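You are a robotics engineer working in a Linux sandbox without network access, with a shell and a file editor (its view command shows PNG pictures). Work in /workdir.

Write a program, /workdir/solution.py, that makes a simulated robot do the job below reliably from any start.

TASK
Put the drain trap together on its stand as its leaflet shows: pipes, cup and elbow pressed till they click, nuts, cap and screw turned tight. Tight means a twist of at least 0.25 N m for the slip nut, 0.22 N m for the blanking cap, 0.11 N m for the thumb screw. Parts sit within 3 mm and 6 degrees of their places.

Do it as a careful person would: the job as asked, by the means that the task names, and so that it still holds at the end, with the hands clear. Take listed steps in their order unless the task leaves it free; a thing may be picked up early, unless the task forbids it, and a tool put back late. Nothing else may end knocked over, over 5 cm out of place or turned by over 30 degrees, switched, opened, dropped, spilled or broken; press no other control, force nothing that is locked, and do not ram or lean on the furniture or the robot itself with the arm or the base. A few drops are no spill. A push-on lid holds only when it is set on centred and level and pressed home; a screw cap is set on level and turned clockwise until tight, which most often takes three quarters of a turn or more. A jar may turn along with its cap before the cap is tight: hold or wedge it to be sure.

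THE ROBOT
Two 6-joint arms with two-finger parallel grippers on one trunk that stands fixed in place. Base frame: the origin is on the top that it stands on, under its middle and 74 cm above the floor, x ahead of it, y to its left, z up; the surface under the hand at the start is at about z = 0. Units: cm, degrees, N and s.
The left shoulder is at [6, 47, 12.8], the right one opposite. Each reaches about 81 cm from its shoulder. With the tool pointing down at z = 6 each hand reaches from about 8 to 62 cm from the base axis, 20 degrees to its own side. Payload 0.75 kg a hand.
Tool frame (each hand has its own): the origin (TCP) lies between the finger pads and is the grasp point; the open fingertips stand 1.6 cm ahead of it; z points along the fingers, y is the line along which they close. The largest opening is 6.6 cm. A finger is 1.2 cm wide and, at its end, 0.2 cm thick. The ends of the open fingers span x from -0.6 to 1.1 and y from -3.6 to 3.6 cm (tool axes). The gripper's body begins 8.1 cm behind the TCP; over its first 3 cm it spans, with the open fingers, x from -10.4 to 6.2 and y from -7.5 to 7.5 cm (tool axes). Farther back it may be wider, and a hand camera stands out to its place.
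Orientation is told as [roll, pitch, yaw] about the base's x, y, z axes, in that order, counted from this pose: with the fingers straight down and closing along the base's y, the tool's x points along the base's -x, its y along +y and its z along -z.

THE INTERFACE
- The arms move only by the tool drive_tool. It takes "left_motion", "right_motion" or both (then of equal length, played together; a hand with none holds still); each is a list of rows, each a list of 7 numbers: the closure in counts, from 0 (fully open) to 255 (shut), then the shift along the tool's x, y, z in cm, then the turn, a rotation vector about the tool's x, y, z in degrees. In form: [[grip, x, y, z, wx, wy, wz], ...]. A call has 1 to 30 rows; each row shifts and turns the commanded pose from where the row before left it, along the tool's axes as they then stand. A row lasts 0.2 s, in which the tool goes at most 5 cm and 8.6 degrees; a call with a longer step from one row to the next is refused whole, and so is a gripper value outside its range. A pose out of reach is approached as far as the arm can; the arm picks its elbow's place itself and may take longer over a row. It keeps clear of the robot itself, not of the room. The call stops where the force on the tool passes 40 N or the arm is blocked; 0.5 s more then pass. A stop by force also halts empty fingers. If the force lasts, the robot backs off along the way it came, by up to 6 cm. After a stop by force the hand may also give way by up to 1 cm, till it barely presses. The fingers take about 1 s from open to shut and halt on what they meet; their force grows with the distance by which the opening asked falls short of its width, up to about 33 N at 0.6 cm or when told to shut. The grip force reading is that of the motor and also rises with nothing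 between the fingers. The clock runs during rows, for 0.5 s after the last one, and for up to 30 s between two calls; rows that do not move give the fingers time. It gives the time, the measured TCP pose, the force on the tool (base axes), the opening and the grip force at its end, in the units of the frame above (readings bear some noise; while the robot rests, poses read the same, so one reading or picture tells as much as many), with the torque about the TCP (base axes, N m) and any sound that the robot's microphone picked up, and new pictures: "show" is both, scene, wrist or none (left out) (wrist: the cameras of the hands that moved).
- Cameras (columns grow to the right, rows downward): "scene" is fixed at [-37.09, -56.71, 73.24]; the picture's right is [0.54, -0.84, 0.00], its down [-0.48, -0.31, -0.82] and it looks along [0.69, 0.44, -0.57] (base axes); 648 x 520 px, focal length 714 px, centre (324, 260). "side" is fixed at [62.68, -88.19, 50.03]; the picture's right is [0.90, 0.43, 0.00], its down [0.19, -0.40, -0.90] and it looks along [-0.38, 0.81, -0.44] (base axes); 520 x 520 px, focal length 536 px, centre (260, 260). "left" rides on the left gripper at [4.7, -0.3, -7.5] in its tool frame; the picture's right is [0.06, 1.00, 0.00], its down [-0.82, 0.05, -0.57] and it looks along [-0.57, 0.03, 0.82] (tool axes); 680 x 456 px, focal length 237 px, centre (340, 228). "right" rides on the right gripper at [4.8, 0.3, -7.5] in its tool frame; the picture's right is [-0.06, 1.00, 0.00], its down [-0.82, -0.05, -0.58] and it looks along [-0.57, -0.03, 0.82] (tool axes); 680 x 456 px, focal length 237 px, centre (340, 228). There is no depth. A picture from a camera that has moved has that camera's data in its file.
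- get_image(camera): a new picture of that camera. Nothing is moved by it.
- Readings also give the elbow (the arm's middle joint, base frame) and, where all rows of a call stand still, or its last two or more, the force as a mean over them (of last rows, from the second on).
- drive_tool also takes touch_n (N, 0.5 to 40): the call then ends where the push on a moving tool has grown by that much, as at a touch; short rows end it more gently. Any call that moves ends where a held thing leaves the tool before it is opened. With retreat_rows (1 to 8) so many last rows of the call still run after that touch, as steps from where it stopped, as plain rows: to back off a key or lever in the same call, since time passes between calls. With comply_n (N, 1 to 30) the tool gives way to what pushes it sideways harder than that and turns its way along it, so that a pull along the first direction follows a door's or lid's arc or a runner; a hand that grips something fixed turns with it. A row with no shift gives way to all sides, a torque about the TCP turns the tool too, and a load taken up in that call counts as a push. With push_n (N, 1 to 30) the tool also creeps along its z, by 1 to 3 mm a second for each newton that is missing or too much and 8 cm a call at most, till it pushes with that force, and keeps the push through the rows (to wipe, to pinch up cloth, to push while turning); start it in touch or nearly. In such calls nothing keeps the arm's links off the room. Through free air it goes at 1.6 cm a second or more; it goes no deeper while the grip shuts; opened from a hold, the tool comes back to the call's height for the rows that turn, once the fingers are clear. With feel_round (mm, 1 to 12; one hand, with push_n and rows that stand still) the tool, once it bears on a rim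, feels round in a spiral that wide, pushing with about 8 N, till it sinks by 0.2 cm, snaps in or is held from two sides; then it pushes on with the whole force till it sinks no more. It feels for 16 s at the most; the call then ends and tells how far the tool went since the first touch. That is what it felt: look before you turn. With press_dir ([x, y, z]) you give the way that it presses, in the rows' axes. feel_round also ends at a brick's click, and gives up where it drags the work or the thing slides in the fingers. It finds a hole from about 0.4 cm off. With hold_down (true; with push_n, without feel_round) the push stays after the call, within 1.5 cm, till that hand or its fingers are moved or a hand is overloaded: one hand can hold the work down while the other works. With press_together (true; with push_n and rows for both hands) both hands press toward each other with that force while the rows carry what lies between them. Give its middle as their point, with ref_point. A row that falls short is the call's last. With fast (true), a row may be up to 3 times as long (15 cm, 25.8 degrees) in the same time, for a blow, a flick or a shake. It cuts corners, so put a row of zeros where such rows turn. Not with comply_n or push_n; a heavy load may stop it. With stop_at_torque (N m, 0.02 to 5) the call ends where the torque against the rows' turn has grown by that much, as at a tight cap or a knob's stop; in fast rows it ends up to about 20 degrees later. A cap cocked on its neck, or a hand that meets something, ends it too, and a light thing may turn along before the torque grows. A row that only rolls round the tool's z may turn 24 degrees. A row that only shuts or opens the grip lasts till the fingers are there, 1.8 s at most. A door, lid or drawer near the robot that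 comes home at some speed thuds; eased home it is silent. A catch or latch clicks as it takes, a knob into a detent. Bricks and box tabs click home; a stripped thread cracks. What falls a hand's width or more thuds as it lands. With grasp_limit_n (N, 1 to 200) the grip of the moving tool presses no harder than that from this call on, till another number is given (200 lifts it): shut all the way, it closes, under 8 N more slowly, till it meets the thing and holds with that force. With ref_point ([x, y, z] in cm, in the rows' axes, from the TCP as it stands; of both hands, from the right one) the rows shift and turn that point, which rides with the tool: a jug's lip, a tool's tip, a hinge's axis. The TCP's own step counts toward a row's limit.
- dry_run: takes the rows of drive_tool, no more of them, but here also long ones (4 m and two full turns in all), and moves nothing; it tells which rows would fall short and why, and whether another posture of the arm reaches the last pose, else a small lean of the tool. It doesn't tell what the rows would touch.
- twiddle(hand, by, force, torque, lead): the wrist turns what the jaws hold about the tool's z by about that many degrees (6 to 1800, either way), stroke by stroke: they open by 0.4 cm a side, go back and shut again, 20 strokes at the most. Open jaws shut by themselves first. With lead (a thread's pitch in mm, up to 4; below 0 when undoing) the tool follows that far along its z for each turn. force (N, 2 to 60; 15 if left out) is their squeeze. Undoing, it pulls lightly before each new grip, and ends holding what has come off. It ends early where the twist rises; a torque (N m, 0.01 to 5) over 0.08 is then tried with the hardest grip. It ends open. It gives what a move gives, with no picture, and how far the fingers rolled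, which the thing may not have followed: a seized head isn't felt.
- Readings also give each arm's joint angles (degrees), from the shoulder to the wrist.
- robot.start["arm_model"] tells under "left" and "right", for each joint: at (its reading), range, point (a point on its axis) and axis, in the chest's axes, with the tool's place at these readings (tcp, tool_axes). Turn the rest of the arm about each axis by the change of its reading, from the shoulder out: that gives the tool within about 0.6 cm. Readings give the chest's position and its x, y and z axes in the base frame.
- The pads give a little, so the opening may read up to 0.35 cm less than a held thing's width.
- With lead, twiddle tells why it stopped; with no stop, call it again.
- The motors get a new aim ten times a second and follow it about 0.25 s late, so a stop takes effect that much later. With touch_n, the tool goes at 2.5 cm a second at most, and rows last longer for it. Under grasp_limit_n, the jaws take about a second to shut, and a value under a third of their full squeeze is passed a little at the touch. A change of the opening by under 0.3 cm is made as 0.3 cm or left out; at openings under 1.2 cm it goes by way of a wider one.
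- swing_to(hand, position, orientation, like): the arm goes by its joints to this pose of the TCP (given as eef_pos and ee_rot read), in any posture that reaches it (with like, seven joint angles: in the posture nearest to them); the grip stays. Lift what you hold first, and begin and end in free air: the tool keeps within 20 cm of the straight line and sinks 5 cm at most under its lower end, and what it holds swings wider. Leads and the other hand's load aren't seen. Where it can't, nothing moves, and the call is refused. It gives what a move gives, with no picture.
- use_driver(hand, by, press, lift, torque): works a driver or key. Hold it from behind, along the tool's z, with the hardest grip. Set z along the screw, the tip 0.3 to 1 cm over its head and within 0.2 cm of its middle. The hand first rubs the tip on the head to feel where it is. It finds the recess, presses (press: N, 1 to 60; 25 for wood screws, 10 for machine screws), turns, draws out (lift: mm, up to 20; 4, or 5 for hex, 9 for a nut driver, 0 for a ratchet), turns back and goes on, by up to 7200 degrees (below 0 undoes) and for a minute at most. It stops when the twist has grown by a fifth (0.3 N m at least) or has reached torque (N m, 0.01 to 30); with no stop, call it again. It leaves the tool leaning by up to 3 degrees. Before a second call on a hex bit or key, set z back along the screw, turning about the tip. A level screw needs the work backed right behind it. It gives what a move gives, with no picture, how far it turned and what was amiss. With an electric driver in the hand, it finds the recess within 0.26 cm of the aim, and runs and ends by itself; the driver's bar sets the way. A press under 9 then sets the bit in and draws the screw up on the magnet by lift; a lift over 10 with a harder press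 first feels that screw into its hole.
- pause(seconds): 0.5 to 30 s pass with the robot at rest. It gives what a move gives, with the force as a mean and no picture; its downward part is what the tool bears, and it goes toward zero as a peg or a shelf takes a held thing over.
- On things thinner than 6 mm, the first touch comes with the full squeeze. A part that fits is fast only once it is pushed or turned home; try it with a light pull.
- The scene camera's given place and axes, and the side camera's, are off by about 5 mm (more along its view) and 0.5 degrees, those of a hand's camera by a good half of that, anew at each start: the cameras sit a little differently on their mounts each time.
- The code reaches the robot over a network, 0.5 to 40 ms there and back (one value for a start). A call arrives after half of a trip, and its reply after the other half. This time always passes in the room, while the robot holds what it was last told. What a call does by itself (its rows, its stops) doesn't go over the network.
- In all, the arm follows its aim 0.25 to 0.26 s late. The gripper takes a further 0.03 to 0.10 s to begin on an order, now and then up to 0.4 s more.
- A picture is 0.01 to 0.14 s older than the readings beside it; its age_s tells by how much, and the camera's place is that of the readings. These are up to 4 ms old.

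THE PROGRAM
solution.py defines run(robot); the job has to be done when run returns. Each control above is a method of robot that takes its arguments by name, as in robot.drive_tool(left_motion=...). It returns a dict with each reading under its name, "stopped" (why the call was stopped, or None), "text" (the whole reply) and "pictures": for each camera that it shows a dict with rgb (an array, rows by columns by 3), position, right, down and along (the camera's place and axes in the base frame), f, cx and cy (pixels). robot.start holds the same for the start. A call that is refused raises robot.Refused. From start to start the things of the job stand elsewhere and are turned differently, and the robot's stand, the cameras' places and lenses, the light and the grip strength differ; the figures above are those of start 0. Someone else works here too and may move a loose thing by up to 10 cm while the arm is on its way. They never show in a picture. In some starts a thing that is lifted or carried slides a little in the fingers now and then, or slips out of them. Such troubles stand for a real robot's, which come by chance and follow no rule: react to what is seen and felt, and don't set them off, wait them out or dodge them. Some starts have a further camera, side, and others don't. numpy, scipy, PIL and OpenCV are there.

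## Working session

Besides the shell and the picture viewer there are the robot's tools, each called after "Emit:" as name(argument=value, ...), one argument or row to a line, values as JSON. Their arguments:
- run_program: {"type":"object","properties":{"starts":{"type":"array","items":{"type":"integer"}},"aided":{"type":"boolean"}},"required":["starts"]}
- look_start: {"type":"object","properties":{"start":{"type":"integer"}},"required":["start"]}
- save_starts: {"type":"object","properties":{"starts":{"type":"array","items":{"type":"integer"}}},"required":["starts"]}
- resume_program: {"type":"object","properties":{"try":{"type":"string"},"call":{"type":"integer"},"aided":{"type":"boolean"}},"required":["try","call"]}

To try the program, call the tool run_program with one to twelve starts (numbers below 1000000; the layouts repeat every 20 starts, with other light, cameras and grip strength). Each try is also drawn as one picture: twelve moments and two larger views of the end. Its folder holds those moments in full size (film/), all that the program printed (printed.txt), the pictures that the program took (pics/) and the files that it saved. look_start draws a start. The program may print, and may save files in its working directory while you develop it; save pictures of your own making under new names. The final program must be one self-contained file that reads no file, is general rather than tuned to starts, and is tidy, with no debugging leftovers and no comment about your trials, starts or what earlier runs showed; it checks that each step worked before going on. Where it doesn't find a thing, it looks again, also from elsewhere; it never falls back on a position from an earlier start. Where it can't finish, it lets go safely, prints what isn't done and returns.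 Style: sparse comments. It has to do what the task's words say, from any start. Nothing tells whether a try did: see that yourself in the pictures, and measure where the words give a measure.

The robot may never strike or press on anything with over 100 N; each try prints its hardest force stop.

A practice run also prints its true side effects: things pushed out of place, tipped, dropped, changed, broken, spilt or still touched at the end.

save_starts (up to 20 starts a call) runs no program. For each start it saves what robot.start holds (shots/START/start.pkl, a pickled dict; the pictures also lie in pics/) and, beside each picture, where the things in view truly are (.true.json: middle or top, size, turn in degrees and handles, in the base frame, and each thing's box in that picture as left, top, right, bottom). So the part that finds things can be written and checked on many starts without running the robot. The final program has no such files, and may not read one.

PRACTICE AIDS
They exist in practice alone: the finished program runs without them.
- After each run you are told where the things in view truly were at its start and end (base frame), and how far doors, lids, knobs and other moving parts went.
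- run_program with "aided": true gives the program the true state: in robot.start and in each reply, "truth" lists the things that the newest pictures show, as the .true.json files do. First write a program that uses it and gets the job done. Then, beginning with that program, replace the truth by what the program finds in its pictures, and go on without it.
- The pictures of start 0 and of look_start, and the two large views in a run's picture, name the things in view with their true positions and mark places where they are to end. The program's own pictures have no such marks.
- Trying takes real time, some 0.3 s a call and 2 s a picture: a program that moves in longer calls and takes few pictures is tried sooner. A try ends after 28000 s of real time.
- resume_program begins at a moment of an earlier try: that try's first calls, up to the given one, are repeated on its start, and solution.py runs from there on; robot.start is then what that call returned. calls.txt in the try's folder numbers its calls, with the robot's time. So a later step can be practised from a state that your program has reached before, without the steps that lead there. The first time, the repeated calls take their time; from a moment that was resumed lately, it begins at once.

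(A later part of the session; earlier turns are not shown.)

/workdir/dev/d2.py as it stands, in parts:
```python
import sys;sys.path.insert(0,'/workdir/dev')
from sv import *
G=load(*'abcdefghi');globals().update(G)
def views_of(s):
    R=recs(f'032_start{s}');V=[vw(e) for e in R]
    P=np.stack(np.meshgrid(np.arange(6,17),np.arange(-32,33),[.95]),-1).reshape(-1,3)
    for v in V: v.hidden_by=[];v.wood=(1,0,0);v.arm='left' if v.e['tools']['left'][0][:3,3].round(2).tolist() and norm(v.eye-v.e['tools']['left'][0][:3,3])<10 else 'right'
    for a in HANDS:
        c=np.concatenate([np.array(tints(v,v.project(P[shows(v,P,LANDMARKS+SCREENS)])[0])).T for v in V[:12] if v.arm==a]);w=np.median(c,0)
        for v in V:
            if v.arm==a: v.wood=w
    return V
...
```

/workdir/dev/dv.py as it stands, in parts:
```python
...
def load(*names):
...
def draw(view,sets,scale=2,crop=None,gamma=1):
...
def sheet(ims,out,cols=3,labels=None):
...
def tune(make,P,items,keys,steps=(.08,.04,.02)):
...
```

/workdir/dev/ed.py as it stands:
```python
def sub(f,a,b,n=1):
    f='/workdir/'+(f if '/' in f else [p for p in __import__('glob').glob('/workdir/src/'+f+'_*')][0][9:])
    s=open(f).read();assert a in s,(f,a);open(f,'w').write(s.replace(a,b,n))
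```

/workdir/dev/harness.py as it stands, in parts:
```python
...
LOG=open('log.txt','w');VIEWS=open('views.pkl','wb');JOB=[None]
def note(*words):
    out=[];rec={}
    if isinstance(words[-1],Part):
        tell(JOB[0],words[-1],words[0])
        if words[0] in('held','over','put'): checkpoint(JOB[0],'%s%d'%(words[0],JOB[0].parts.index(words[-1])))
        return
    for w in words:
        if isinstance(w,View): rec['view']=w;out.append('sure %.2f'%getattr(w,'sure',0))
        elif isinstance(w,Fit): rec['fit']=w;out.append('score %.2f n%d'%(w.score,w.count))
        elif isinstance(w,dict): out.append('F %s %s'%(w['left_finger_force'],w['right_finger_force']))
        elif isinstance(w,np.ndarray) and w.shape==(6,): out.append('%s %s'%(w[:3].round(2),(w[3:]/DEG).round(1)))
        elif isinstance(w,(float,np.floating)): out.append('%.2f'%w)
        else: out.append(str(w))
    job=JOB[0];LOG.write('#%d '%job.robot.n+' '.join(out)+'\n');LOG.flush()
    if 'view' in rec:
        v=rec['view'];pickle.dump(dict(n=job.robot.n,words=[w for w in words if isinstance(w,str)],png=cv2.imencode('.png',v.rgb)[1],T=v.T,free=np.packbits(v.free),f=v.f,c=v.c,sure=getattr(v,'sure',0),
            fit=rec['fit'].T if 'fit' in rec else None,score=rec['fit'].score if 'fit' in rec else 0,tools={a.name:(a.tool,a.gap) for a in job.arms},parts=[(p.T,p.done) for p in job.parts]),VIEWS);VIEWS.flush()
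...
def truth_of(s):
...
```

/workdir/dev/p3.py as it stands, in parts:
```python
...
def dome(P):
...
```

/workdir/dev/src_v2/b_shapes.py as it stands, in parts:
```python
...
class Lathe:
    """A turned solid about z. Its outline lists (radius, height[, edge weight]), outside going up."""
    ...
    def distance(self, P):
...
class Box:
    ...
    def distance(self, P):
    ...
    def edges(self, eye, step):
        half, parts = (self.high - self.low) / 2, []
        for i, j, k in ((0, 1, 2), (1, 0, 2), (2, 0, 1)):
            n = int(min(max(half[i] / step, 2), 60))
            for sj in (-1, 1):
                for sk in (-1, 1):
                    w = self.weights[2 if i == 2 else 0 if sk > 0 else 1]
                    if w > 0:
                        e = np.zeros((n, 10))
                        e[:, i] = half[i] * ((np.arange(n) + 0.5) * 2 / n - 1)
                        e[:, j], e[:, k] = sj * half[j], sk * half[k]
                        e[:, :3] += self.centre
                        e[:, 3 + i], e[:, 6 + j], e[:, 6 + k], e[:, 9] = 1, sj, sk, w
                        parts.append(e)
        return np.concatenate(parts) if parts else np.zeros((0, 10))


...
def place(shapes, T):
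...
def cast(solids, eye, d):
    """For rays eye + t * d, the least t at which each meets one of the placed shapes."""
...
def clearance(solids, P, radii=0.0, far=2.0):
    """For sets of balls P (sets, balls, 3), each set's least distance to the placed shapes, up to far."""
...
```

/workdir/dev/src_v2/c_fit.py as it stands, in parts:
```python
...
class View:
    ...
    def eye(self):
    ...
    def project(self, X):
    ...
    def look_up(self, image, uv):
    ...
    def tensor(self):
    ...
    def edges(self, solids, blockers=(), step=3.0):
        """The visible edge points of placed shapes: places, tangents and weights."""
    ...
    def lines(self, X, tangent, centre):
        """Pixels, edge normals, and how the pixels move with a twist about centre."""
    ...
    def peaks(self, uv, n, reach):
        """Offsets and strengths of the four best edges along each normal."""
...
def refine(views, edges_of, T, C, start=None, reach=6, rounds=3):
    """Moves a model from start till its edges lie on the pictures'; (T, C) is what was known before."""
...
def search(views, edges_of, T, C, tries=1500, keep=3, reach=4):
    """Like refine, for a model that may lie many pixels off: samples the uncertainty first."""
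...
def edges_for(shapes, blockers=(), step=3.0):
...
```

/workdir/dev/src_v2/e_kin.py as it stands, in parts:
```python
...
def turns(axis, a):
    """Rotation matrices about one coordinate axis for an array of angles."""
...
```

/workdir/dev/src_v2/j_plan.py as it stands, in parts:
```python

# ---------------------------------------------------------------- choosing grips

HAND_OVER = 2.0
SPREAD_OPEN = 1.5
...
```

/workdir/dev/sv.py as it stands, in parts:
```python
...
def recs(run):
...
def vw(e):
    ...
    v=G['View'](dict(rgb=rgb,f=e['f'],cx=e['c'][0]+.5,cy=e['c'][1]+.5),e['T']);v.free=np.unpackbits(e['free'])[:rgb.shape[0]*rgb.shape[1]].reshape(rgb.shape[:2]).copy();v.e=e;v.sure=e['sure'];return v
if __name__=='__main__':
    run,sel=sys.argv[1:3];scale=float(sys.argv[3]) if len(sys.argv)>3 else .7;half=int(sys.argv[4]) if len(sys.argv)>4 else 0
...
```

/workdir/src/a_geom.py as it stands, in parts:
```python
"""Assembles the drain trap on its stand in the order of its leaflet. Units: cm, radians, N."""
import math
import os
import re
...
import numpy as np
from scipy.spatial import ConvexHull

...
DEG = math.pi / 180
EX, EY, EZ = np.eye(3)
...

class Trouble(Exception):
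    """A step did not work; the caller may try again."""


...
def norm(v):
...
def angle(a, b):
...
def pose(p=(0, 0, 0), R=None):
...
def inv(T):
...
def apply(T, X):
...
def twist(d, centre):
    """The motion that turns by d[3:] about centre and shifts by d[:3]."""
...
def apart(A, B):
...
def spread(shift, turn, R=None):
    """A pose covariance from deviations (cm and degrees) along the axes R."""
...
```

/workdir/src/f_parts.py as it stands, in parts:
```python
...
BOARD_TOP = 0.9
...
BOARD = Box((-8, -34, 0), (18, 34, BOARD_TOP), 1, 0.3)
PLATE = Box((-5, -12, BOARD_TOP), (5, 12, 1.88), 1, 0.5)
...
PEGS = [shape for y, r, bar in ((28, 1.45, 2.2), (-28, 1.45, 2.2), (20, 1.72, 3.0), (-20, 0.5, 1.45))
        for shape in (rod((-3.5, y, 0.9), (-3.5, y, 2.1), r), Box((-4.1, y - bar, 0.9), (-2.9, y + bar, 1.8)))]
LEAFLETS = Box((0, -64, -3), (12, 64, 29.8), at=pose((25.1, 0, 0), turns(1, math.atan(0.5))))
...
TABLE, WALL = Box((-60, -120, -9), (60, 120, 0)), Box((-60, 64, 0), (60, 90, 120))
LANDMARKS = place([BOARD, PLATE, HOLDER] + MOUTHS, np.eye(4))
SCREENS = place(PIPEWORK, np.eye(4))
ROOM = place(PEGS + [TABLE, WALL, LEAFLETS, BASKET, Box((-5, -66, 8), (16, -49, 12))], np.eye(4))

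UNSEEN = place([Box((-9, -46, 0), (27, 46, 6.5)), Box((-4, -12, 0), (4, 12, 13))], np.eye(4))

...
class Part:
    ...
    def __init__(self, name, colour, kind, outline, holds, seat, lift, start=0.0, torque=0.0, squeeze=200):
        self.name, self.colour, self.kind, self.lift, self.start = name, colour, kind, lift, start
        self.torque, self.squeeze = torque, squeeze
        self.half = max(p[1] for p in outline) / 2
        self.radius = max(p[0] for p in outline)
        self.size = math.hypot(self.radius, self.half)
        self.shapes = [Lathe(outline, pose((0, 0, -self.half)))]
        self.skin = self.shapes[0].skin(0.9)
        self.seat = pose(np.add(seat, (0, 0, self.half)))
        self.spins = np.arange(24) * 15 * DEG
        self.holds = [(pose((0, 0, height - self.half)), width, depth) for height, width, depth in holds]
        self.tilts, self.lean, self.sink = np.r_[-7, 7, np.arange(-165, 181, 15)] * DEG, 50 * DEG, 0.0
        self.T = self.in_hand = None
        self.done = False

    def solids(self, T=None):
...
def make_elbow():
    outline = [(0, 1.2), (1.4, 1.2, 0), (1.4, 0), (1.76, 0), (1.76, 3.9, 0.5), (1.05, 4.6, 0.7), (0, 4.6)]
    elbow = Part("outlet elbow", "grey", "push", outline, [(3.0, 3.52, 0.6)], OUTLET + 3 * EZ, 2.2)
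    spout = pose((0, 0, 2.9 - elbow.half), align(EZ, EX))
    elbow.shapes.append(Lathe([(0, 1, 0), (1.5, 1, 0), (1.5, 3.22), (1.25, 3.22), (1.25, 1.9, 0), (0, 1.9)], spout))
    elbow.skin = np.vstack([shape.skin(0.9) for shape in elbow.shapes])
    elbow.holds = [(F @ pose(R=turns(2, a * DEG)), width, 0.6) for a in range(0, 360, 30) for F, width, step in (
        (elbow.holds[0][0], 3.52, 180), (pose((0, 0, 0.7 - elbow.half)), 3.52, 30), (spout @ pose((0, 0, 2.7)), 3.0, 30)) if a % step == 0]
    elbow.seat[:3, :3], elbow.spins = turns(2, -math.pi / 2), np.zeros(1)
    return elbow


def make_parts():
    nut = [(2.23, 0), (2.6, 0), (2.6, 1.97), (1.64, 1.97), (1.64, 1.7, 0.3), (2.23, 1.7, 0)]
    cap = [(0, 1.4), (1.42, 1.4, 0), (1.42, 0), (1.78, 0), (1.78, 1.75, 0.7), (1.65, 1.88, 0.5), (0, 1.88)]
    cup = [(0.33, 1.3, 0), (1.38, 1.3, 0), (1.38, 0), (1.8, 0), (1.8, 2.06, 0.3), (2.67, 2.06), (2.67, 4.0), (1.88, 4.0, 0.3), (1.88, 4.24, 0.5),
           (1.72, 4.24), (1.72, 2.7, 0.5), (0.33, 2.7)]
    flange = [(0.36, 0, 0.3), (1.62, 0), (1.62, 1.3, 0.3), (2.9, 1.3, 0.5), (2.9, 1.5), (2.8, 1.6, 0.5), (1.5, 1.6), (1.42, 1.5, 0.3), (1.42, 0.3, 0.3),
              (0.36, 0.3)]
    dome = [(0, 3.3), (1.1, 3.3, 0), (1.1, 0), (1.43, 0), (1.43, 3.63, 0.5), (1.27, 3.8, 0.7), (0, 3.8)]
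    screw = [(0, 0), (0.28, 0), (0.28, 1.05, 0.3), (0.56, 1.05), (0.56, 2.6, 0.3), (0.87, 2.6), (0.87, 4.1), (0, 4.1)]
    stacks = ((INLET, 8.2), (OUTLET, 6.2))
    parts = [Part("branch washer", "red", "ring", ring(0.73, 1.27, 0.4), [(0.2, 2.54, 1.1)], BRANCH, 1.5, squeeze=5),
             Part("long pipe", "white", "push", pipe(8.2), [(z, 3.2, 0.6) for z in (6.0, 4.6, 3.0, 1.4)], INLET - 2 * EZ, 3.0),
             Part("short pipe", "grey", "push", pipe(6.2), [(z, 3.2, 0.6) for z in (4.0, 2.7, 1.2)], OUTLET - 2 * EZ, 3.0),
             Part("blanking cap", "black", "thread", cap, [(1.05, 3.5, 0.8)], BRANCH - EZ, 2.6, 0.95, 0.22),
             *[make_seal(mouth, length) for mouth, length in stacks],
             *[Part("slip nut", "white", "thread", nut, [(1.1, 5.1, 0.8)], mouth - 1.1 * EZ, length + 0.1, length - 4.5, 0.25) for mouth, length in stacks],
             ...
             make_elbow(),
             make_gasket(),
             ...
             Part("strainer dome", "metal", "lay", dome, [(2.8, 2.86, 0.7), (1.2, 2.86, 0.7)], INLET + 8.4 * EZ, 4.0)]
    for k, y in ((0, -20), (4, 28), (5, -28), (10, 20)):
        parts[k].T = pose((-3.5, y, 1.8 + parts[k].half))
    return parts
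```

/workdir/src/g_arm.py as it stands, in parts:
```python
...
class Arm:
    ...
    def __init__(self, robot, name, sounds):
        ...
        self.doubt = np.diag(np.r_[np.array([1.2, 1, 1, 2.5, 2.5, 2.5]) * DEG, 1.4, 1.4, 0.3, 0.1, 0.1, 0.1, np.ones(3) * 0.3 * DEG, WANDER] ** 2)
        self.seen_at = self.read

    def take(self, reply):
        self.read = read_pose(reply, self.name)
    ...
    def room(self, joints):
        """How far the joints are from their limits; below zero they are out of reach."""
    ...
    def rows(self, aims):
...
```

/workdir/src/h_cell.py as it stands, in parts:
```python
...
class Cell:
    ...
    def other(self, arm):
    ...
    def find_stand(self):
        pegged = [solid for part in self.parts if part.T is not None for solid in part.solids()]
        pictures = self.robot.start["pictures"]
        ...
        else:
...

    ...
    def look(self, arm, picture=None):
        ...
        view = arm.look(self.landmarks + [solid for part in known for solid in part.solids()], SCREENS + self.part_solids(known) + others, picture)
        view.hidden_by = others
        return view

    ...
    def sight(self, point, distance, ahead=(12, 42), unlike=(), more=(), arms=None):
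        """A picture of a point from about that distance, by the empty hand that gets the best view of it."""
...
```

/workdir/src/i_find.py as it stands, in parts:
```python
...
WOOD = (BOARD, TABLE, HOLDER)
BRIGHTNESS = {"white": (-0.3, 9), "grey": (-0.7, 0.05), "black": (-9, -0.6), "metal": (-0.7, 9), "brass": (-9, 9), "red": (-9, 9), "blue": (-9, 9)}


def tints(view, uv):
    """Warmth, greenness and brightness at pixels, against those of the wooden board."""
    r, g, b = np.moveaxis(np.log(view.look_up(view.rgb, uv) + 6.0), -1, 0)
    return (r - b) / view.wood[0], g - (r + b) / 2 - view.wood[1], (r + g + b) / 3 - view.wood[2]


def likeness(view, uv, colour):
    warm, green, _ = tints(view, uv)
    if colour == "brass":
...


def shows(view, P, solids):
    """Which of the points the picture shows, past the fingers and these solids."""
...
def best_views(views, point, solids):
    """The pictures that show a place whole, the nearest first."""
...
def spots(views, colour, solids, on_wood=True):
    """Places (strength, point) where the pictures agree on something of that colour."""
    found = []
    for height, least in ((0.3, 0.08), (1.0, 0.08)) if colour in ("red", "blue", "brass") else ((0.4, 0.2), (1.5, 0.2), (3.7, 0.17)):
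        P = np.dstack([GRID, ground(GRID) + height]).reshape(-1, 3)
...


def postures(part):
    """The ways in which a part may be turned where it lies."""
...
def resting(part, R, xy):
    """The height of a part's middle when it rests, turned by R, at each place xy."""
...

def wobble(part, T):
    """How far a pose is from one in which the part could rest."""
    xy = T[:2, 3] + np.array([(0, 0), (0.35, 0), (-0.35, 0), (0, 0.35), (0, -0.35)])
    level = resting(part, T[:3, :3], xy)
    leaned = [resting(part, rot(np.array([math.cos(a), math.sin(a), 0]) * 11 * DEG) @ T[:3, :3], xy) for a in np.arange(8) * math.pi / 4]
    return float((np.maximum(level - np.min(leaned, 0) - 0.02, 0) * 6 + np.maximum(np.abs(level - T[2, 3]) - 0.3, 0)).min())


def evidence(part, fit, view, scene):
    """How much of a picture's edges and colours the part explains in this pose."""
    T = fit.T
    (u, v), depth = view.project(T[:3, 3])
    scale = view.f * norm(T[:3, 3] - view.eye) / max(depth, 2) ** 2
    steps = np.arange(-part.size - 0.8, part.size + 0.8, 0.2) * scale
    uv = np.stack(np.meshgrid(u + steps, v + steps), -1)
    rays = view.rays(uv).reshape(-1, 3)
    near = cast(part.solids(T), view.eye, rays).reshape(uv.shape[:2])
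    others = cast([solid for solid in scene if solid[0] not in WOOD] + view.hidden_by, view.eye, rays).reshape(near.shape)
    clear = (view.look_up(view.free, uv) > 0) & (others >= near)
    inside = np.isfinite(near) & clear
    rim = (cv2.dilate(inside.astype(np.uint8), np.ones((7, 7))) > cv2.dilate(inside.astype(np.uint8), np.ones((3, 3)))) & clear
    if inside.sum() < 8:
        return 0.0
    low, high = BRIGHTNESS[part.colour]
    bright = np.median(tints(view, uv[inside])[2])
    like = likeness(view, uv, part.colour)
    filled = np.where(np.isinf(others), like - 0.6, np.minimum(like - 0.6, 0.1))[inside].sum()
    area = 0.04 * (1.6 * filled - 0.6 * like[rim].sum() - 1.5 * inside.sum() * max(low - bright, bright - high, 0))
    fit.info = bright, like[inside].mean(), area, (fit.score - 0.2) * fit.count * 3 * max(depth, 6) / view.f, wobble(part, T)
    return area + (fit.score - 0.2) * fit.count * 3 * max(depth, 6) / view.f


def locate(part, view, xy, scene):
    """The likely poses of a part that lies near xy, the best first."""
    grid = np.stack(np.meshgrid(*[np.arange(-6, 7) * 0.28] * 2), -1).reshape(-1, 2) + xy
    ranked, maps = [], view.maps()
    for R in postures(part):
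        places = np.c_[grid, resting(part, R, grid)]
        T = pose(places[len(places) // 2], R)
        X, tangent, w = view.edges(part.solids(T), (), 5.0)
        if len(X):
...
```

View /workdir/v/s.png

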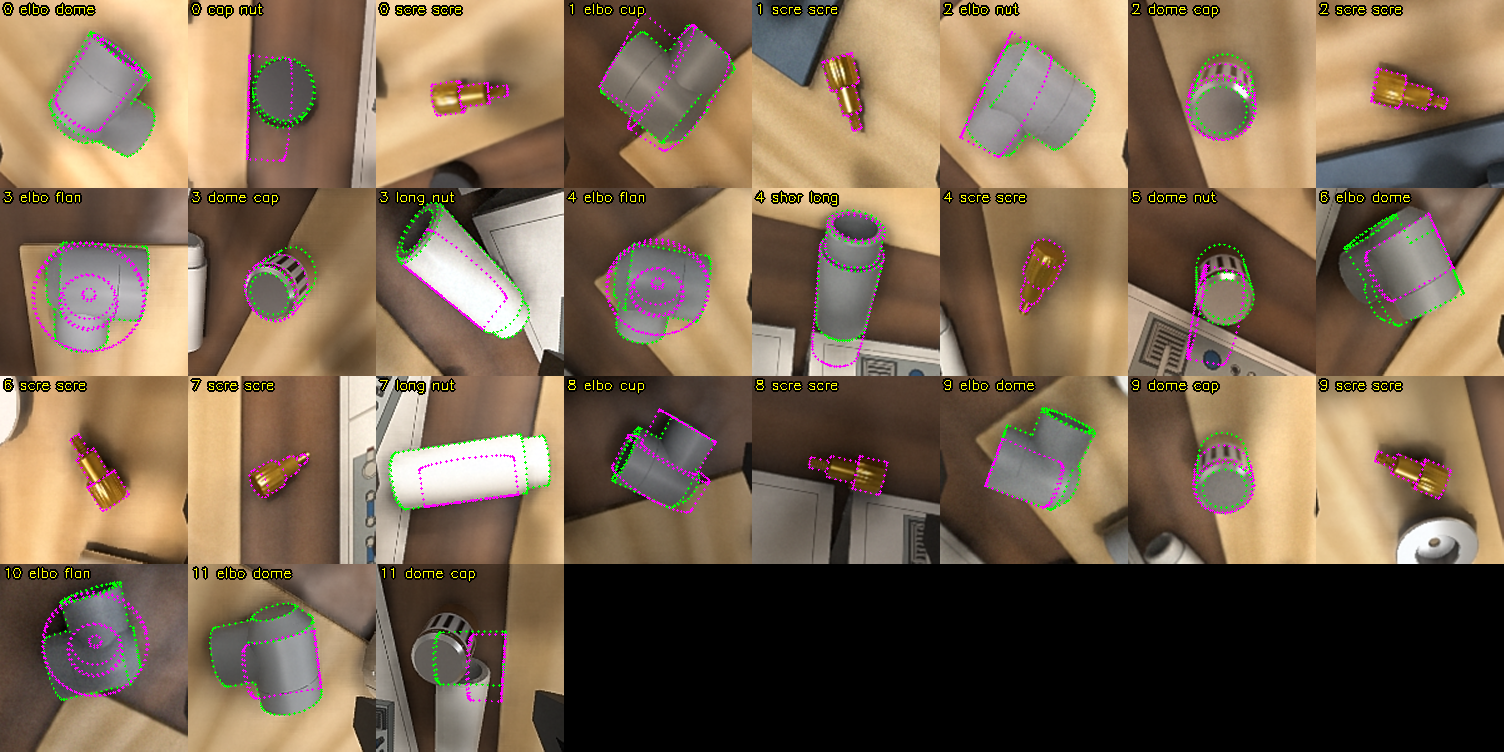

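```bash
cd /workdir/dev; cat > /tmp/e.py <<'E'
import sys;sys.path.insert(0,'/workdir/dev')
from ed import *
s=open('/workdir/src/i_find.py').read()
s=s[:s.index('def wobble')]+'''def wobble(part, T):
    """How far a pose is from one in which the part could rest."""
    xy, centre = np.array([(0, 0), (0.35, 0), (-0.35, 0), (0, 0.35), (0, -0.35)]), apply(T, part.balance)
    rises = []
    for lean in [np.zeros(3)] + [np.array([math.cos(a), math.sin(a), 0]) * 11 * DEG for a in np.arange(8) * math.pi / 4]:
        L = twist(np.r_[0, 0, 0, lean], centre) @ T
        rises.append(resting(part, L[:3, :3], L[:2, 3] + xy) - L[2, 3])
    return float((np.maximum(rises[0] - np.min(rises, 0) - 0.02, 0) * 6 + np.maximum(np.abs(rises[0]) - 0.3, 0)).min())


def oddness(part, T):
    """What speaks against a pose before any picture is seen."""
    return 4 * min(wobble(part, T), 1) + 3 * (T[2, 2] < -0.7 and part.kind != "push")


def evidence(part, fit, view, scene):
    """How much of a picture's edges and colours the part explains in this pose."""
    T = fit.T
    (u, v), depth = view.project(T[:3, 3])
    scale = view.f * norm(T[:3, 3] - view.eye) / max(depth, 2) ** 2
    steps = np.arange(-part.size - 0.8, part.size + 0.8, 0.2) * scale
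    uv = np.stack(np.meshgrid(u + steps, v + steps), -1)
    rays = view.rays(uv).reshape(-1, 3)
    near = cast(part.solids(T), view.eye, rays).reshape(uv.shape[:2])
    others = cast([solid for solid in scene if solid[0] not in WOOD] + view.hidden_by, view.eye, rays).reshape(near.shape)
    clear = (view.look_up(view.free, uv) > 0) & (others >= near - 0.5)
    inside, body = np.isfinite(near) & clear, np.isfinite(near).astype(np.uint8)
    rim = (cv2.dilate(body, np.ones((7, 7))) > cv2.dilate(body, np.ones((3, 3)))) & clear
    if inside.sum() < 8:
        return 0.0
    low, high = BRIGHTNESS.get(part.colour, (-9, 9))
    bright = np.median(tints(view, uv[inside])[2])
    like = likeness(view, uv, part.colour)
    filled = np.where(np.isinf(others) | (part.colour in VIVID), like - 0.6, np.minimum(like - 0.6, 0.1))[inside].sum()
    area = 0.04 * (1.6 * filled - 0.6 * like[rim].sum() - 2 * inside.sum() * max(low - bright, bright - high, 0))
    chance = 0.2 + 0.15 * np.isfinite(others[inside]).mean()
    return area * (2.5 if part.colour in VIVID else 1) + (fit.score - chance) * fit.count * 3 * max(depth, 6) / view.f


def guesses(part, view, xy):
    """Rough poses of a part near xy that suit a picture, the best first."""
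    grid = np.stack(np.meshgrid(*[np.arange(-6, 7) * 0.28] * 2), -1).reshape(-1, 2) + xy
    ranked, maps = [], view.maps()
    for R in postures(part):
        places = np.c_[grid, resting(part, R, grid)]
        T = pose(places[len(places) // 2], R)
        X, tangent, w = view.edges(part.solids(T), (), 5.0)
        if len(X):
            uv, n, G = view.lines(X, tangent, T[:3, 3])
            way = np.rint(np.arctan2(n[:, 1], n[:, 0]) * 8 / math.pi).astype(int) % 8
            ij = ((uv[:, :, None] + G[:, :, :3] @ (places - T[:3, 3]).T) / 2 + 0.5).astype(int)
            value = w @ (maps[way[:, None], np.clip(ij[:, 1], 0, maps.shape[1] - 1), np.clip(ij[:, 0], 0, maps.shape[2] - 1)] - 0.15)
            ranked.append((value.max(), pose(places[np.argmax(value)], R)))
    ranked.sort(key=lambda entry: -entry[0])
    ranked = ranked[:30] + [entry for entry in ranked[30:] if entry[1][2, 2] > 0.999]
    return [T for _, T in sorted(ranked, key=lambda entry: -entry[0] * (1 - 0.1 * oddness(part, entry[1])))]


def alike(part, A, B):
    turn = apart(A, B)[1] if len(part.spins) == 1 else angle(A[:3, 2], B[:3, 2])
    return apart(A, B)[0] < 0.25 and turn < 5 * DEG


def locate(part, views, starts, scene):
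    """The pose, among those near the given ones, that the pictures bear out best; the first picture is the nearest."""
    edges_of, fits = edges_for(part.shapes, [solid for solid in scene if solid[0] not in (BOARD, TABLE, LEAFLETS)]), []
    for T in starts:
        fit = refine(views[:1], edges_of, T, spread((0.3, 0.3, 0.15), 5 if abs(T[2, 2]) < 0.999 else (1, 1, 5)), reach=4)
        if not any(alike(part, fit.T, other.T) for other in fits):
            fit.merit = evidence(part, fit, views[0], scene) - oddness(part, fit.T)
            fits.append(fit)
    fits = sorted(fits, key=lambda fit: -fit.merit)[:4]
    for fit in fits:
        if fit.merit > max(fits[0].merit - 10, 0):
            for view in views[1:]:
                fit.merit += 0.6 * evidence(part, refine([view], edges_of, fit.T, spread(0.35, 2), reach=5), view, scene)
    return max(fits, key=lambda fit: fit.merit, default=None)


def assign(parts, table, depth=4):
    """Total merit and the fit for each part (or None), such that no two of them fill the same room."""
    merit = np.array([[fit.merit if fit else 0.0 for fit in row] + [2.0] * len(parts) for row in table])
    chosen = [(i, j) for i, j in zip(*linear_sum_assignment(-merit)) if j < len(table[i]) and table[i][j]]
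    for (i, j), (k, n) in itertools.combinations(chosen, 2):
        A, B = table[i][j].T, table[k][n].T
        if apart(A, B)[0] < 1.2 or (parts[i].shapes[0].distance(apply(inv(table[i][j].T @ parts[i].shapes[0].at) @ B, parts[k].skin)) < 0).mean() > 0.15:
            options = []
            for a, b in sorted(((i, j), (k, n)), key=lambda cell: merit[cell])[:1 + (depth > 0)]:
                fewer = [[None if fit is table[a][b] else fit for fit in row] for row in table]
                options.append(assign(parts, fewer, depth - 1))
            return max(options, key=lambda option: option[0])
    fits = dict(chosen)
    return sum(merit[cell] - 2 for cell in chosen), [table[i][fits[i]] if i in fits else None for i in range(len(parts))]


class Finder(Cell):
    def prepare(self, view):
        """Readies a picture for the search for parts, by blanking the edges that the furniture explains."""
        view.wood = view.arm.wood
        X = view.edges(place([BOARD, PLATE, LEAFLETS], np.eye(4)), SCREENS, 1.0)[0]
        for u, v in np.rint(view.project(X)[0]).astype(int):
            cv2.circle(view.tensor(), (int(u), int(v)), 2, (0, 0, 0), -1)
        return view

    def scenery(self):
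        return LANDMARKS + SCREENS + ROOM + [solid for part in self.parts if part.placed for solid in part.solids()]

    def sweep(self, places):
        """Pictures of the places from well above, and the colour of the board in them."""
        views = []
        for x, y in places:
            try:
                views.append(self.sight(np.array([x, y, 1.5]), 22, (36, 48), more=UNSEEN, arms=[self.arms[int(y < 0)]]))
            except Trouble:
                continue
        board = np.stack(np.meshgrid(np.arange(6, 17), np.arange(-32, 33), [BOARD_TOP + 0.05]), -1).reshape(-1, 3)
        for arm in self.arms:
            own = [view for view in views if view.arm is arm]
            if arm.wood is None and own:
                colours = [view.look_up(view.rgb, view.project(board[shows(view, board, SCREENS + LANDMARKS)])[0]) for view in own]
                arm.wood = np.median(tints(np.concatenate(colours)), 1)
        return [self.prepare(view) for view in views]

    def survey(self):
        """Finds all the parts that are not yet on the trap."""
        loose = [part for part in self.parts if not part.placed and all(arm.held is not part for arm in self.arms)]
        kinds, scene, views, columns = {part.name: part for part in loose}, self.scenery(), [], []
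        for part in loose:
            part.T = None
        for places in SURVEYS:
            views += self.sweep([(x, y * arm.side) for arm in self.arms for x, y in places])
            for name, T in PEGGED:
                near = best_views(views, T[:3, 3], scene)[:2]
                if name in kinds and near:
                    columns.append({name: locate(kinds[name], near, [T], [solid for solid in scene if solid[0] not in PEGS])})
                    columns[-1][name].merit += 4 * min(wobble(kinds[name], T), 1)
            found = [(colour, P) for colour in {family(part) for part in loose if part.T is None} for _, P in spots(views, colour, scene)]
            for colour, P in sorted(found, key=lambda spot: spot[1][1]):
                if any(fit and fit.merit > 12 and norm((fit.T[:3, 3] - P)[:2]) < kinds[name].radius + 0.3 and family(kinds[name]) == colour
                       for column in columns for name, fit in column.items()):
                    continue
                try:
                    views.append(self.prepare(self.sight(P, 14, more=UNSEEN)))
                except Trouble:
                    pass
                near = best_views(views, P, scene)[:3]
                if near:
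                    columns.append({name: locate(part, near, guesses(part, near[0], P[:2])[:8], scene) for name, part in kinds.items() if family(part) == colour})
                    note("spot", P, near[0], {name: round(fit.merit, 1) for name, fit in columns[-1].items() if fit and fit.merit > 3})
            for part, fit in zip(loose, assign(loose, [[column.get(part.name) for column in columns] for part in loose])[1]):
                part.T = fit.T if fit else None
                part.merit = fit.merit if fit else 0
            if all(part.T is not None for part in loose):
                break
'''
s=s.replace('''def tints(view, uv):
    """Warmth, greenness and brightness at pixels, against those of the wooden board."""
    r, g, b = np.moveaxis(np.log(view.look_up(view.rgb, uv) + 6.0), -1, 0)
    return (r - b) / view.wood[0], g - (r + b) / 2 - view.wood[1], (r + g + b) / 3 - view.wood[2]
''','''def family(part):
    return part.colour if part.colour in VIVID else "plain"


def tints(rgb, wood=(1, 0, 0)):
    """Warmth, greenness and brightness of colours, against those of the wooden board."""
    r, g, b = np.moveaxis(np.log(rgb + 6.0), -1, 0)
    return (r - b) / wood[0], g - (r + b) / 2 - wood[1], (r + g + b) / 3 - wood[2]
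''').replace("warm, green, _ = tints(view, uv)","warm, green, _ = tints(view.look_up(view.rgb, uv), view.wood)").replace("tints(view, uv[inside])[2]","tints(view.look_up(view.rgb, uv[inside]), view.wood)[2]")
s=s.replace(''', "brass": (-9, 9), "red": (-9, 9), "blue": (-9, 9)}''','''}
VIVID = ("brass", "red", "blue")
SURVEYS = ([(4, 8), (17, 8), (17, 22), (4, 22), (4, 36), (17, 36)], [(-10, 8), (-10, 22), (-6, 38), (10, 44), (22, 29), (10, 15)])''').replace('''colour in ("red", "blue", "brass")''','colour in VIVID')
open('/workdir/src/i_find.py','w').write(s)
sub('a','import math\n','import itertools\nimport math\n')
sub('a','from scipy.spatial','from scipy.optimize import linear_sum_assignment\nfrom scipy.spatial')
sub('f','''    for k, y in ((0, -20), (4, 28), (5, -28), (10, 20)):
        parts[k].T = pose((-3.5, y, 1.8 + parts[k].half))
    return parts''','''    for part in parts:
        grid = np.random.default_rng(0).uniform(-part.size, part.size, (20000, 3))
        part.balance = grid[clearance(part.solids(np.eye(4)), grid[:, None]) < 0].mean(0) * ((1, 0, 1) if len(part.spins) == 1 else EZ)
    return parts''')
sub('f','''UNSEEN =''','''PEGGED = [(name, pose((-3.5, y, z))) for name, y, z in (("branch washer", -20, 2.0), ("pipe seal", 28, 2.1), ("pipe seal", -28, 2.1), ("waste gasket", 20, 2.0))]
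UNSEEN =''')
sub('f','self.done = False','self.placed = self.done = False')
sub('f','(1.76, 0), (1.76, 3.9, 0.5)','(1.76, 0), (1.76, 2.05, 0.4), (1.76, 3.9, 0.5)')
sub('h','''        pegged = [solid for part in self.parts if part.T is not None for solid in part.solids()]''','''        pegged = [solid for name, T in PEGGED for solid in next(part for part in self.parts if part.name == name).solids(T)]''')
sub('h','view.hidden_by = others','view.arm, view.hidden_by = arm, others')
sub('g','self.seen_at = self.read\n\n','self.seen_at, self.wood = self.read, None\n\n')
sub('b','''            n = int(min(max(half[i] / step, 2), 60))''','''            n = int(min(max(half[i] / step, 2), 1500))''')
E
python3 /tmp/e.py; grep -n "step" ../src/c_fit.py | head
```

```text
67:    def edges(self, solids, blockers=(), step=3.0):
72:            e = shape.edges(eye, step * max(norm(eye - shape.centre), 6) / self.f)
172:        steps = rng.normal(size=(400, 6)) * np.minimum(jitter / pixels, 0.5) @ vectors.T
173:        Z = np.r_[Z, np.repeat(Z, 10, 0) + steps]
182:def edges_for(shapes, blockers=(), step=3.0):
183:    return lambda view, T: view.edges(place(shapes, T), blockers, step)
```

```bash
cd /workdir/dev; cat > /tmp/e.py <<'E'
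import sys;sys.path.insert(0,'/workdir/dev')
from ed import *
sub('i','''        kinds, scene, views, columns = {part.name: part for part in loose}, self.scenery(), [], []
''','''        kinds, scene, views, columns, examined = {part.name: part for part in loose}, self.scenery(), [], [], []
''')
sub('i','''                    columns[-1][name].merit += 4 * min(wobble(kinds[name], T), 1)
''','''                    columns[-1][name].merit += oddness(kinds[name], columns[-1][name].T)
                    examined += [(family(kinds[name]), T[:3, 3], kinds[name].radius + 0.6)] * (columns[-1][name].merit > 8)
                    note("pegged", name, columns[-1][name].merit)
''')
sub('i','''                if any(fit and fit.merit > 12 and norm((fit.T[:3, 3] - P)[:2]) < kinds[name].radius + 0.3 and family(kinds[name]) == colour
                       for column in columns for name, fit in column.items()):
                    continue
''','''                if any(colour == other and norm((P - Q)[:2]) < radius for other, Q, radius in examined):
                    continue
                examined.append((colour, P, 1.2))
''')
sub('j','''

# ---------------------------------------------------------------- choosing grips''','''

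# ---------------------------------------------------------------- choosing grips''')
sub('k','''def note(*words):
    pass


class Handler(Cell)''','class Handler(Finder)')
sub('a','''class Trouble''','''def note(*words):
    pass


class Trouble''')
E
python3 /tmp/e.py; cat > d5.py <<'E'
"""offline survey on recorded views"""
import sys;sys.path.insert(0,'/workdir/dev')
from sv import *
G=load(*'abcdefghi');globals().update(G)
from multiprocessing import Pool
short=lambda n:n.split()[1 if n[-4:]!='pipe' else 0][:4]
class R0:
    def __init__(s,st): s.start=st
def one(s):
    V=[vw(e) for e in recs(f'032_start{s}')];job=Finder(R0(pickle.load(open(f'/workdir/runs/032_start{s}/start.pkl','rb'))));log=[];t0=time.time()
    G['note']=lambda *w:log.append(w)
    tr=truth_of(s)[0];C=[t['centre'] for t in sorted([t for t in tr if t['name'] in [p.name for p in job.parts if p.kind!='ring']],key=lambda t:t['centre'][1])]
    for v in V: v.hidden_by=[];v.arm=job.arms[int(norm(v.eye-v.e['tools']['left'][0][:3,3])>10)]
    todo=V[:12];used=set()
    def sight(P,d,*a,**k):
        if d>20:
            if todo: return todo.pop(0)
        else:
            j=int(np.argmin([norm((c-P)[:2]) for c in C]))
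            if norm((C[j]-P)[:2])<3.5 and j not in used: used.add(j);return V[12+j]
        raise Trouble('')
    job.sight=sight;job.survey();out='%d %.0fs %d spots:'%(s,time.time()-t0,sum(w[0]=='spot' for w in log));bad=[]
    for p in job.parts:
        if p.T is None: out+=' %s MISSING'%short(p.name);continue
        c=apply(p.T,(.73,0,0)) if len(p.spins)==1 else p.T[:3,3]
        t=min((t for t in tr if t['name']==p.name),key=lambda t:norm(t['centre']-c));d=norm(t['centre']-c);tilt=angle(p.T[:3,2],EZ)/DEG
        out+=' %s %.0f'%(short(p.name),p.merit)
        if d>.6 or abs(tilt-t['tilt'])>7:
            out+='(!d%.1f t%.0f/%d)'%(d,tilt,t['tilt']);v=best_views(V,t['centre'],[])[0];u=v.project(t['centre'])[0]
            bad.append((draw(v,[v.edges(p.solids(),(),4.)[0]],1.25,(u[0]-75,u[1]-75,u[0]+75,u[1]+75)),'%d %s'%(s,short(p.name))))
    false=[(w[1].round(0).tolist(),max(w[3].items(),key=lambda x:x[1])) for w in log if w[0]=='spot' and w[3] and min(norm((t['centre']-w[1])[:2]) for t in tr)>4.5]
    return out+'\n     false: '+' '.join('%s%s%.0f'%(P,short(n),m) for P,(n,m) in false),bad
if __name__=='__main__':
    res=Pool(2).map(one,list(map(int,sys.argv[1:])),1)
    for o,_ in res: print(o)
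    bad=sum((b for _,b in res),[])
    if bad: sheet([b[0] for b in bad],'/workdir/v/s.png',8,[b[1] for b in bad])
E
time python3 d5.py 0 1 2 3 4 5 6 7 8 9 10 11
```

```text
multiprocessing.pool.RemoteTraceback: 
"""
Traceback (most recent call last):
  File "/workdir/dev/d5.py", line 22, in one
    job.sight=sight;job.survey();out='%d %.0fs %d spots:'%(s,time.time()-t0,sum(w[0]=='spot' for w in log));bad=[]
                    ~~~~~~~~~~^^
  File "/workdir/src/i_find.py", line 239, in survey
    examined += [(family(kinds[name]), T[:3, 3], kinds[name].radius + 0.6)] * (columns[-1][name].merit > 8)
                ~~~~~~~~~~~~~~~~~~~~~~~~~~~~~~~~~~~~~~~~~~~~~~~~~~~~~~~~~~~~^~~~~~~~~~~~~~~~~~~~~~~~~~~~~~~
TypeError: can't multiply sequence by non-int of type 'numpy.bool'
"""

The above exception was the direct cause of the following exception:

Traceback (most recent call last):
  File "/workdir/dev/d5.py", line 34, in <module>
    res=Pool(2).map(one,list(map(int,sys.argv[1:])),1)
TypeError: can't multiply sequence by non-int of type 'numpy.bool'

real	0m2.080s
user	0m3.475s
sys	0m0.393s
```

```bash
cd /workdir/dev; python3 - <<'E'
from ed import *
sub('i','''                    examined += [(family(kinds[name]), T[:3, 3], kinds[name].radius + 0.6)] * (columns[-1][name].merit > 8)
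''','''                    if columns[-1][name].merit > 8:
                        examined.append((family(kinds[name]), T[:3, 3], kinds[name].radius + 0.6))
''')
E
time python3 d5.py 0 1 2 3 4 5 6 7 8 9 10 11 2>&1 | tail -30
```

```text
0 39s 27 spots: wash 15 long 52 shor 42 cap 18 seal 18 seal 13 nut 64 nut 54 cup 34 elbo 46 gask 17 flan 63 scre 19 dome 19
     false: [25.0, -43.0, 2.0]elbo11 [24.0, -42.0, 4.0]elbo5 [-10.0, -40.0, 4.0]cap3 [24.0, -34.0, 4.0]long4 [24.0, -30.0, 4.0]dome6 [25.0, 17.0, 2.0]dome4 [24.0, 18.0, 4.0]dome4
1 30s 21 spots: wash 14 long 48 shor 44 cap 17 seal 21 seal 14 nut 58 nut 57 cup 44 elbo 46 gask 20 flan 58 scre 19 dome 8
     false: [25.0, -39.0, 2.0]long4 [26.0, -19.0, 2.0]dome7
2 35s 24 spots: wash 14 long 54 shor 49 cap 12 seal 21 seal 19 nut 65 nut 62 cup 66 elbo 46 gask 19 flan 62 scre 19 dome 12(!d30.0 t88/0)
     false: [25.0, -31.0, 2.0]elbo12 [24.0, -30.0, 4.0]elbo4 [25.0, -16.0, 2.0]elbo14 [24.0, 10.0, 4.0]dome5 [26.0, 25.0, 2.0]dome5 [25.0, 27.0, 4.0]cap7
3 34s 23 spots: wash 17 long 35(!d1.8 t90/90) shor 44 cap 26 seal 20 seal 20 nut 55 nut 59 cup 69 elbo 41 gask 21 flan 55 scre 15 dome 13
     false: [26.0, -16.0, 2.0]elbo11 [24.0, 28.0, 4.0]cap4 [27.0, 31.0, 4.0]elbo5
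4 30s 21 spots: wash 14 long 23 shor 46 cap 22 seal 9 seal 16 nut 57 nut 57 cup 64 elbo 46 gask 18 flan 56 scre 22 dome 18
     false: [24.0, -30.0, 4.0]nut15
5 25s 18 spots: wash 14 long 57 shor 41 cap 21 seal 14 seal 8 nut 54 nut 50 cup 53 elbo 54 gask 15 flan 55 scre 7 dome 11
     false: [27.0, -48.0, 4.0]elbo6 [25.0, 17.0, 2.0]dome4 [24.0, 18.0, 4.0]long4
6 39s 27 spots: wash 13 long 51 shor 42 cap 18 seal 15 seal 15 nut 55 nut 48 cup 63 elbo 46 gask 20 flan 58 scre 20 dome 13
     false: [27.0, -46.0, 4.0]nut8 [24.0, -19.0, 4.0]dome6 [25.0, -16.0, 2.0]elbo15 [25.0, 17.0, 2.0]dome4 [27.0, 26.0, 4.0]dome4
7 24s 17 spots: wash 14 long 40 shor 50 cap 16 seal 18 seal 23 nut 69 nut 56 cup 66 elbo 32 gask 19 flan 59 scre 17 dome 12
     false: [24.0, 28.0, 4.0]cap8
8 39s 28 spots: wash 13 long 58 shor 33 cap 24 seal 18 seal 17 nut 53 nut 54 cup 63 elbo 51 gask 20 flan 53 scre 10 dome 11
     false: [24.0, -30.0, 4.0]dome4 [25.0, -18.0, 2.0]nut8 [25.0, 16.0, 2.0]dome3 [27.0, 17.0, 4.0]nut7 [24.0, 18.0, 4.0]long4 [25.0, 27.0, 4.0]shor3
9 25s 18 spots: wash 12 long 65 shor 34 cap 16 seal 20 seal 12 nut 57 nut 56 cup 40 elbo 50 gask 20 flan 68 scre 23 dome 9
     false: [25.0, -12.0, 2.0]dome6 [25.0, 28.0, 4.0]cap8
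10 39s 31 spots: wash 11 long 62 shor 39 cap 16 seal 23 seal 11 nut 59 nut 53 cup 62 elbo 43 gask 22 flan 63 scre 22 dome 8(!d0.4 t16/0)
     false: [25.0, -18.0, 2.0]nut8 [24.0, -16.0, 4.0]dome6 [24.0, -8.0, 4.0]nut6 [26.0, -4.0, 3.0]nut4 [25.0, 17.0, 2.0]long4 [27.0, 17.0, 4.0]nut5
11 31s 24 spots: wash 16 long 61 shor 48 cap 21 seal 22 seal 20 nut 73 nut 59 cup 52 elbo 51 gask 23 flan 51 scre 9 dome 14
     false: [24.0, -42.0, 4.0]dome4 [-9.0, -40.0, 4.0]cap3 [25.0, -37.0, 2.0]elbo5 [24.0, -35.0, 4.0]elbo5 [26.0, -19.0, 2.0]dome10 [24.0, 17.0, 4.0]nut5 [26.0, 25.0, 3.0]shor4 [24.0, 26.0, 4.0]cup9 [-9.0, 46.0, 4.0]cap8
real	3m19.303s
user	6m30.202s
sys	0m0.340s
```

```bash
cd /workdir/dev; cat > d6.py <<'E'
from d2 import *
parts=make_parts();p=parts[13];ims=[];rows=pickle.load(open('/tmp/rows.pkl','rb'))
for s,name,tilt,k,F,T in rows:
    if name==p.name and s in(0,2,3,4,5,6,9,10):
        v=vw(recs(f'032_start{s}')[12+k]);u=v.project(T[name][:3,3])[0]
        ims.append(draw(v,[],4,(u[0]-45,u[1]-45,u[0]+45,u[1]+45)))
sheet(ims,'/workdir/v/s.png',4)
E
python3 d6.py
```

```text
(no output)
```

View /workdir/v/s.png

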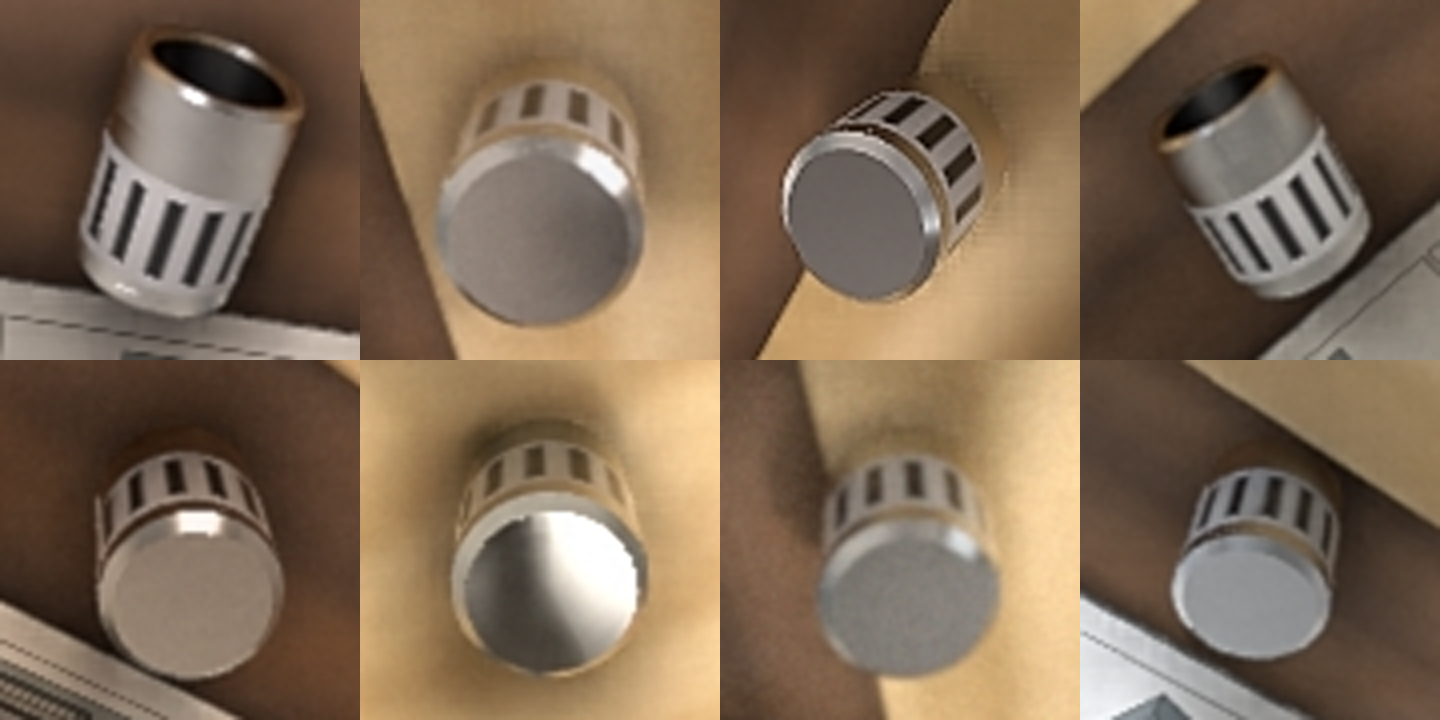

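```bash
cd /workdir/dev; cat > d7.py <<'E'
from d2 import *
parts=make_parts();p=parts[13];rows=pickle.load(open('/tmp/rows.pkl','rb'))
def make(P):
    o=[(0,3.3),(P['ri'],3.3,0),(P['ri'],0),(P['r'],0,.4),(P['r'],P['a']),(P['r'],P['b'],.7),(P['r'],P['c'],.7),(P['rt'],3.8),(0,3.8)]
    return [Lathe(o,pose((0,0,-1.9)))]
P=dict(ri=1.1,r=1.43,a=1.65,b=3.25,c=3.6,rt=1.22);items=[]
for s,name,tilt,k,F,T in rows:
    if name==p.name:
        v=vw(recs(f'032_start{s}')[12+k]);t=[t for t in truth_of(s)[0] if t['name']==name][0]
        items.append([v,pose(t['centre']) if tilt<5 else T[name],[],tilt])
for it in range(3):
    sc=[]
    for e in items:
        f=search([e[0]],edges_for(make(P)),e[1],spread((.2,.2,.05),1 if e[3]<5 else 4));e[1]=f.T;sc.append(f.score)
    print(np.round(sc,2),round(tune(make,P,[e[:3] for e in items],list(P)),3),P)
ims=[]
for v,T,_,_ in items:
    u=v.project(T[:3,3])[0];ims.append(draw(v,[v.edges(place(make(P),T),(),5.)[0]],2.7,(u[0]-45,u[1]-45,u[0]+45,u[1]+45)))
sheet(ims,'/workdir/v/s.png',6)
E
python3 d7.py
```

```text
[0.56 0.4  0.43 0.5  0.56 0.49 0.48 0.38 0.41 0.37 0.41 0.5 ] 0.473 {'ri': 1.14, 'r': 1.45, 'a': 1.39, 'b': 3.53, 'c': 3.56, 'rt': 1.26}
[0.62 0.49 0.51 0.61 0.59 0.62 0.57 0.47 0.53 0.44 0.55 0.6 ] 0.514 {'ri': 1.14, 'r': 1.45, 'a': 1.37, 'b': 3.57, 'c': 3.58, 'rt': 1.26}
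[0.64 0.47 0.51 0.61 0.6  0.64 0.57 0.47 0.53 0.43 0.6  0.61] 0.519 {'ri': 1.14, 'r': 1.45, 'a': 1.37, 'b': 3.57, 'c': 3.58, 'rt': 1.26}
```

```bash
cd /workdir/dev; python3 - <<'E'
from ed import *
sub('f','dome = [(0, 3.3), (1.1, 3.3, 0), (1.1, 0), (1.43, 0), (1.43, 3.63, 0.5), (1.27, 3.8, 0.7), (0, 3.8)]','dome = [(0, 3.3), (1.14, 3.3, 0), (1.14, 0), (1.45, 0, 0.4), (1.45, 1.38), (1.45, 3.15, 0.4), (1.45, 3.58), (1.26, 3.8), (0, 3.8)]')
sub('i','''    like = likeness(view, uv, part.colour)
''','''    like = np.minimum(likeness(view, uv, part.colour) + 0.3 * (part.colour == "metal") * inside, 1)
''')
sub('i','''    return area * (2.5''','''    if part.name == "strainer dome":
        area += slots(T, view)
    return area * (2.5''')
sub('i','''def evidence(''','''def slots(T, view):
    """The evidence of the band of slots round the dome."""
    out = turns(2, np.arange(48) * math.pi / 24)[:, :, 0] @ T[:3, :3].T
    X = apply(T, (0, 0, 0.4)) + 1.45 * out
    X = X[((view.eye - X) * out).sum(1) > 0.1 * norm(view.eye - X[0])]
    if len(X) < 6:
        return 0.0
    uv, n, _ = view.lines(X, np.tile(T[:3, 2], (len(X), 1)), X[0])
    return 14 * (view.peaks(uv, n, 3)[1][:, 0].mean() - 0.35)


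def evidence(''')
E
time python3 d5.py 1 2 5 9 10 11 2>&1 | tail -30
```

```text
1 28s 21 spots: wash 14 long 48 shor 44 cap 17 seal 21 seal 14 nut 58 nut 57 cup 44 elbo 46 gask 20 flan 61 scre 19 dome 31
     false: [25.0, -39.0, 2.0]long4 [24.0, -20.0, 4.0]dome6 [26.0, -19.0, 2.0]dome4
2 32s 24 spots: wash 14 long 54 shor 49 cap 12 seal 21 seal 19 nut 65 nut 62 cup 66 elbo 46 gask 19 flan 62 scre 20 dome 37
     false: [25.0, -31.0, 2.0]elbo12 [24.0, -30.0, 4.0]elbo4 [25.0, -16.0, 2.0]elbo14 [25.0, 27.0, 4.0]cap7
5 24s 18 spots: wash 14 long 57 shor 41 cap 21 seal 14 seal 8 nut 54 nut 50 cup 53 elbo 54 gask 15 flan 57 scre 7 dome 37
     false: [27.0, -48.0, 4.0]elbo6 [24.0, 18.0, 4.0]long4
9 24s 18 spots: wash 12 long 65 shor 34 cap 16 seal 20 seal 12 nut 57 nut 56 cup 40 elbo 50 gask 20 flan 68 scre 23 dome 31
     false: [25.0, -12.0, 2.0]elbo5 [25.0, 28.0, 4.0]cap8
10 41s 31 spots: wash 11 long 62 shor 39 cap 16 seal 23 seal 11 nut 59 nut 53 cup 62 elbo 43 gask 22 flan 64 scre 22 dome 38(!d0.9 t1/0)
     false: [25.0, -18.0, 2.0]nut8 [24.0, -8.0, 4.0]nut6 [26.0, -4.0, 3.0]nut4 [25.0, 17.0, 2.0]long4 [27.0, 17.0, 4.0]nut5
11 32s 24 spots: wash 16 long 61 shor 48 cap 21 seal 22 seal 20 nut 73 nut 59 cup 52 elbo 51 gask 23 flan 53 scre 9 dome 35
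     false: [24.0, -42.0, 4.0]long4 [-9.0, -40.0, 4.0]dome3 [25.0, -37.0, 2.0]elbo5 [24.0, -35.0, 4.0]elbo5 [24.0, -20.0, 4.0]dome6 [26.0, -19.0, 2.0]dome6 [24.0, 17.0, 4.0]nut5 [26.0, 25.0, 3.0]shor4 [24.0, 26.0, 4.0]cup9 [-9.0, 46.0, 4.0]cap8
real	1m34.013s
user	3m1.361s
sys	0m0.268s
```

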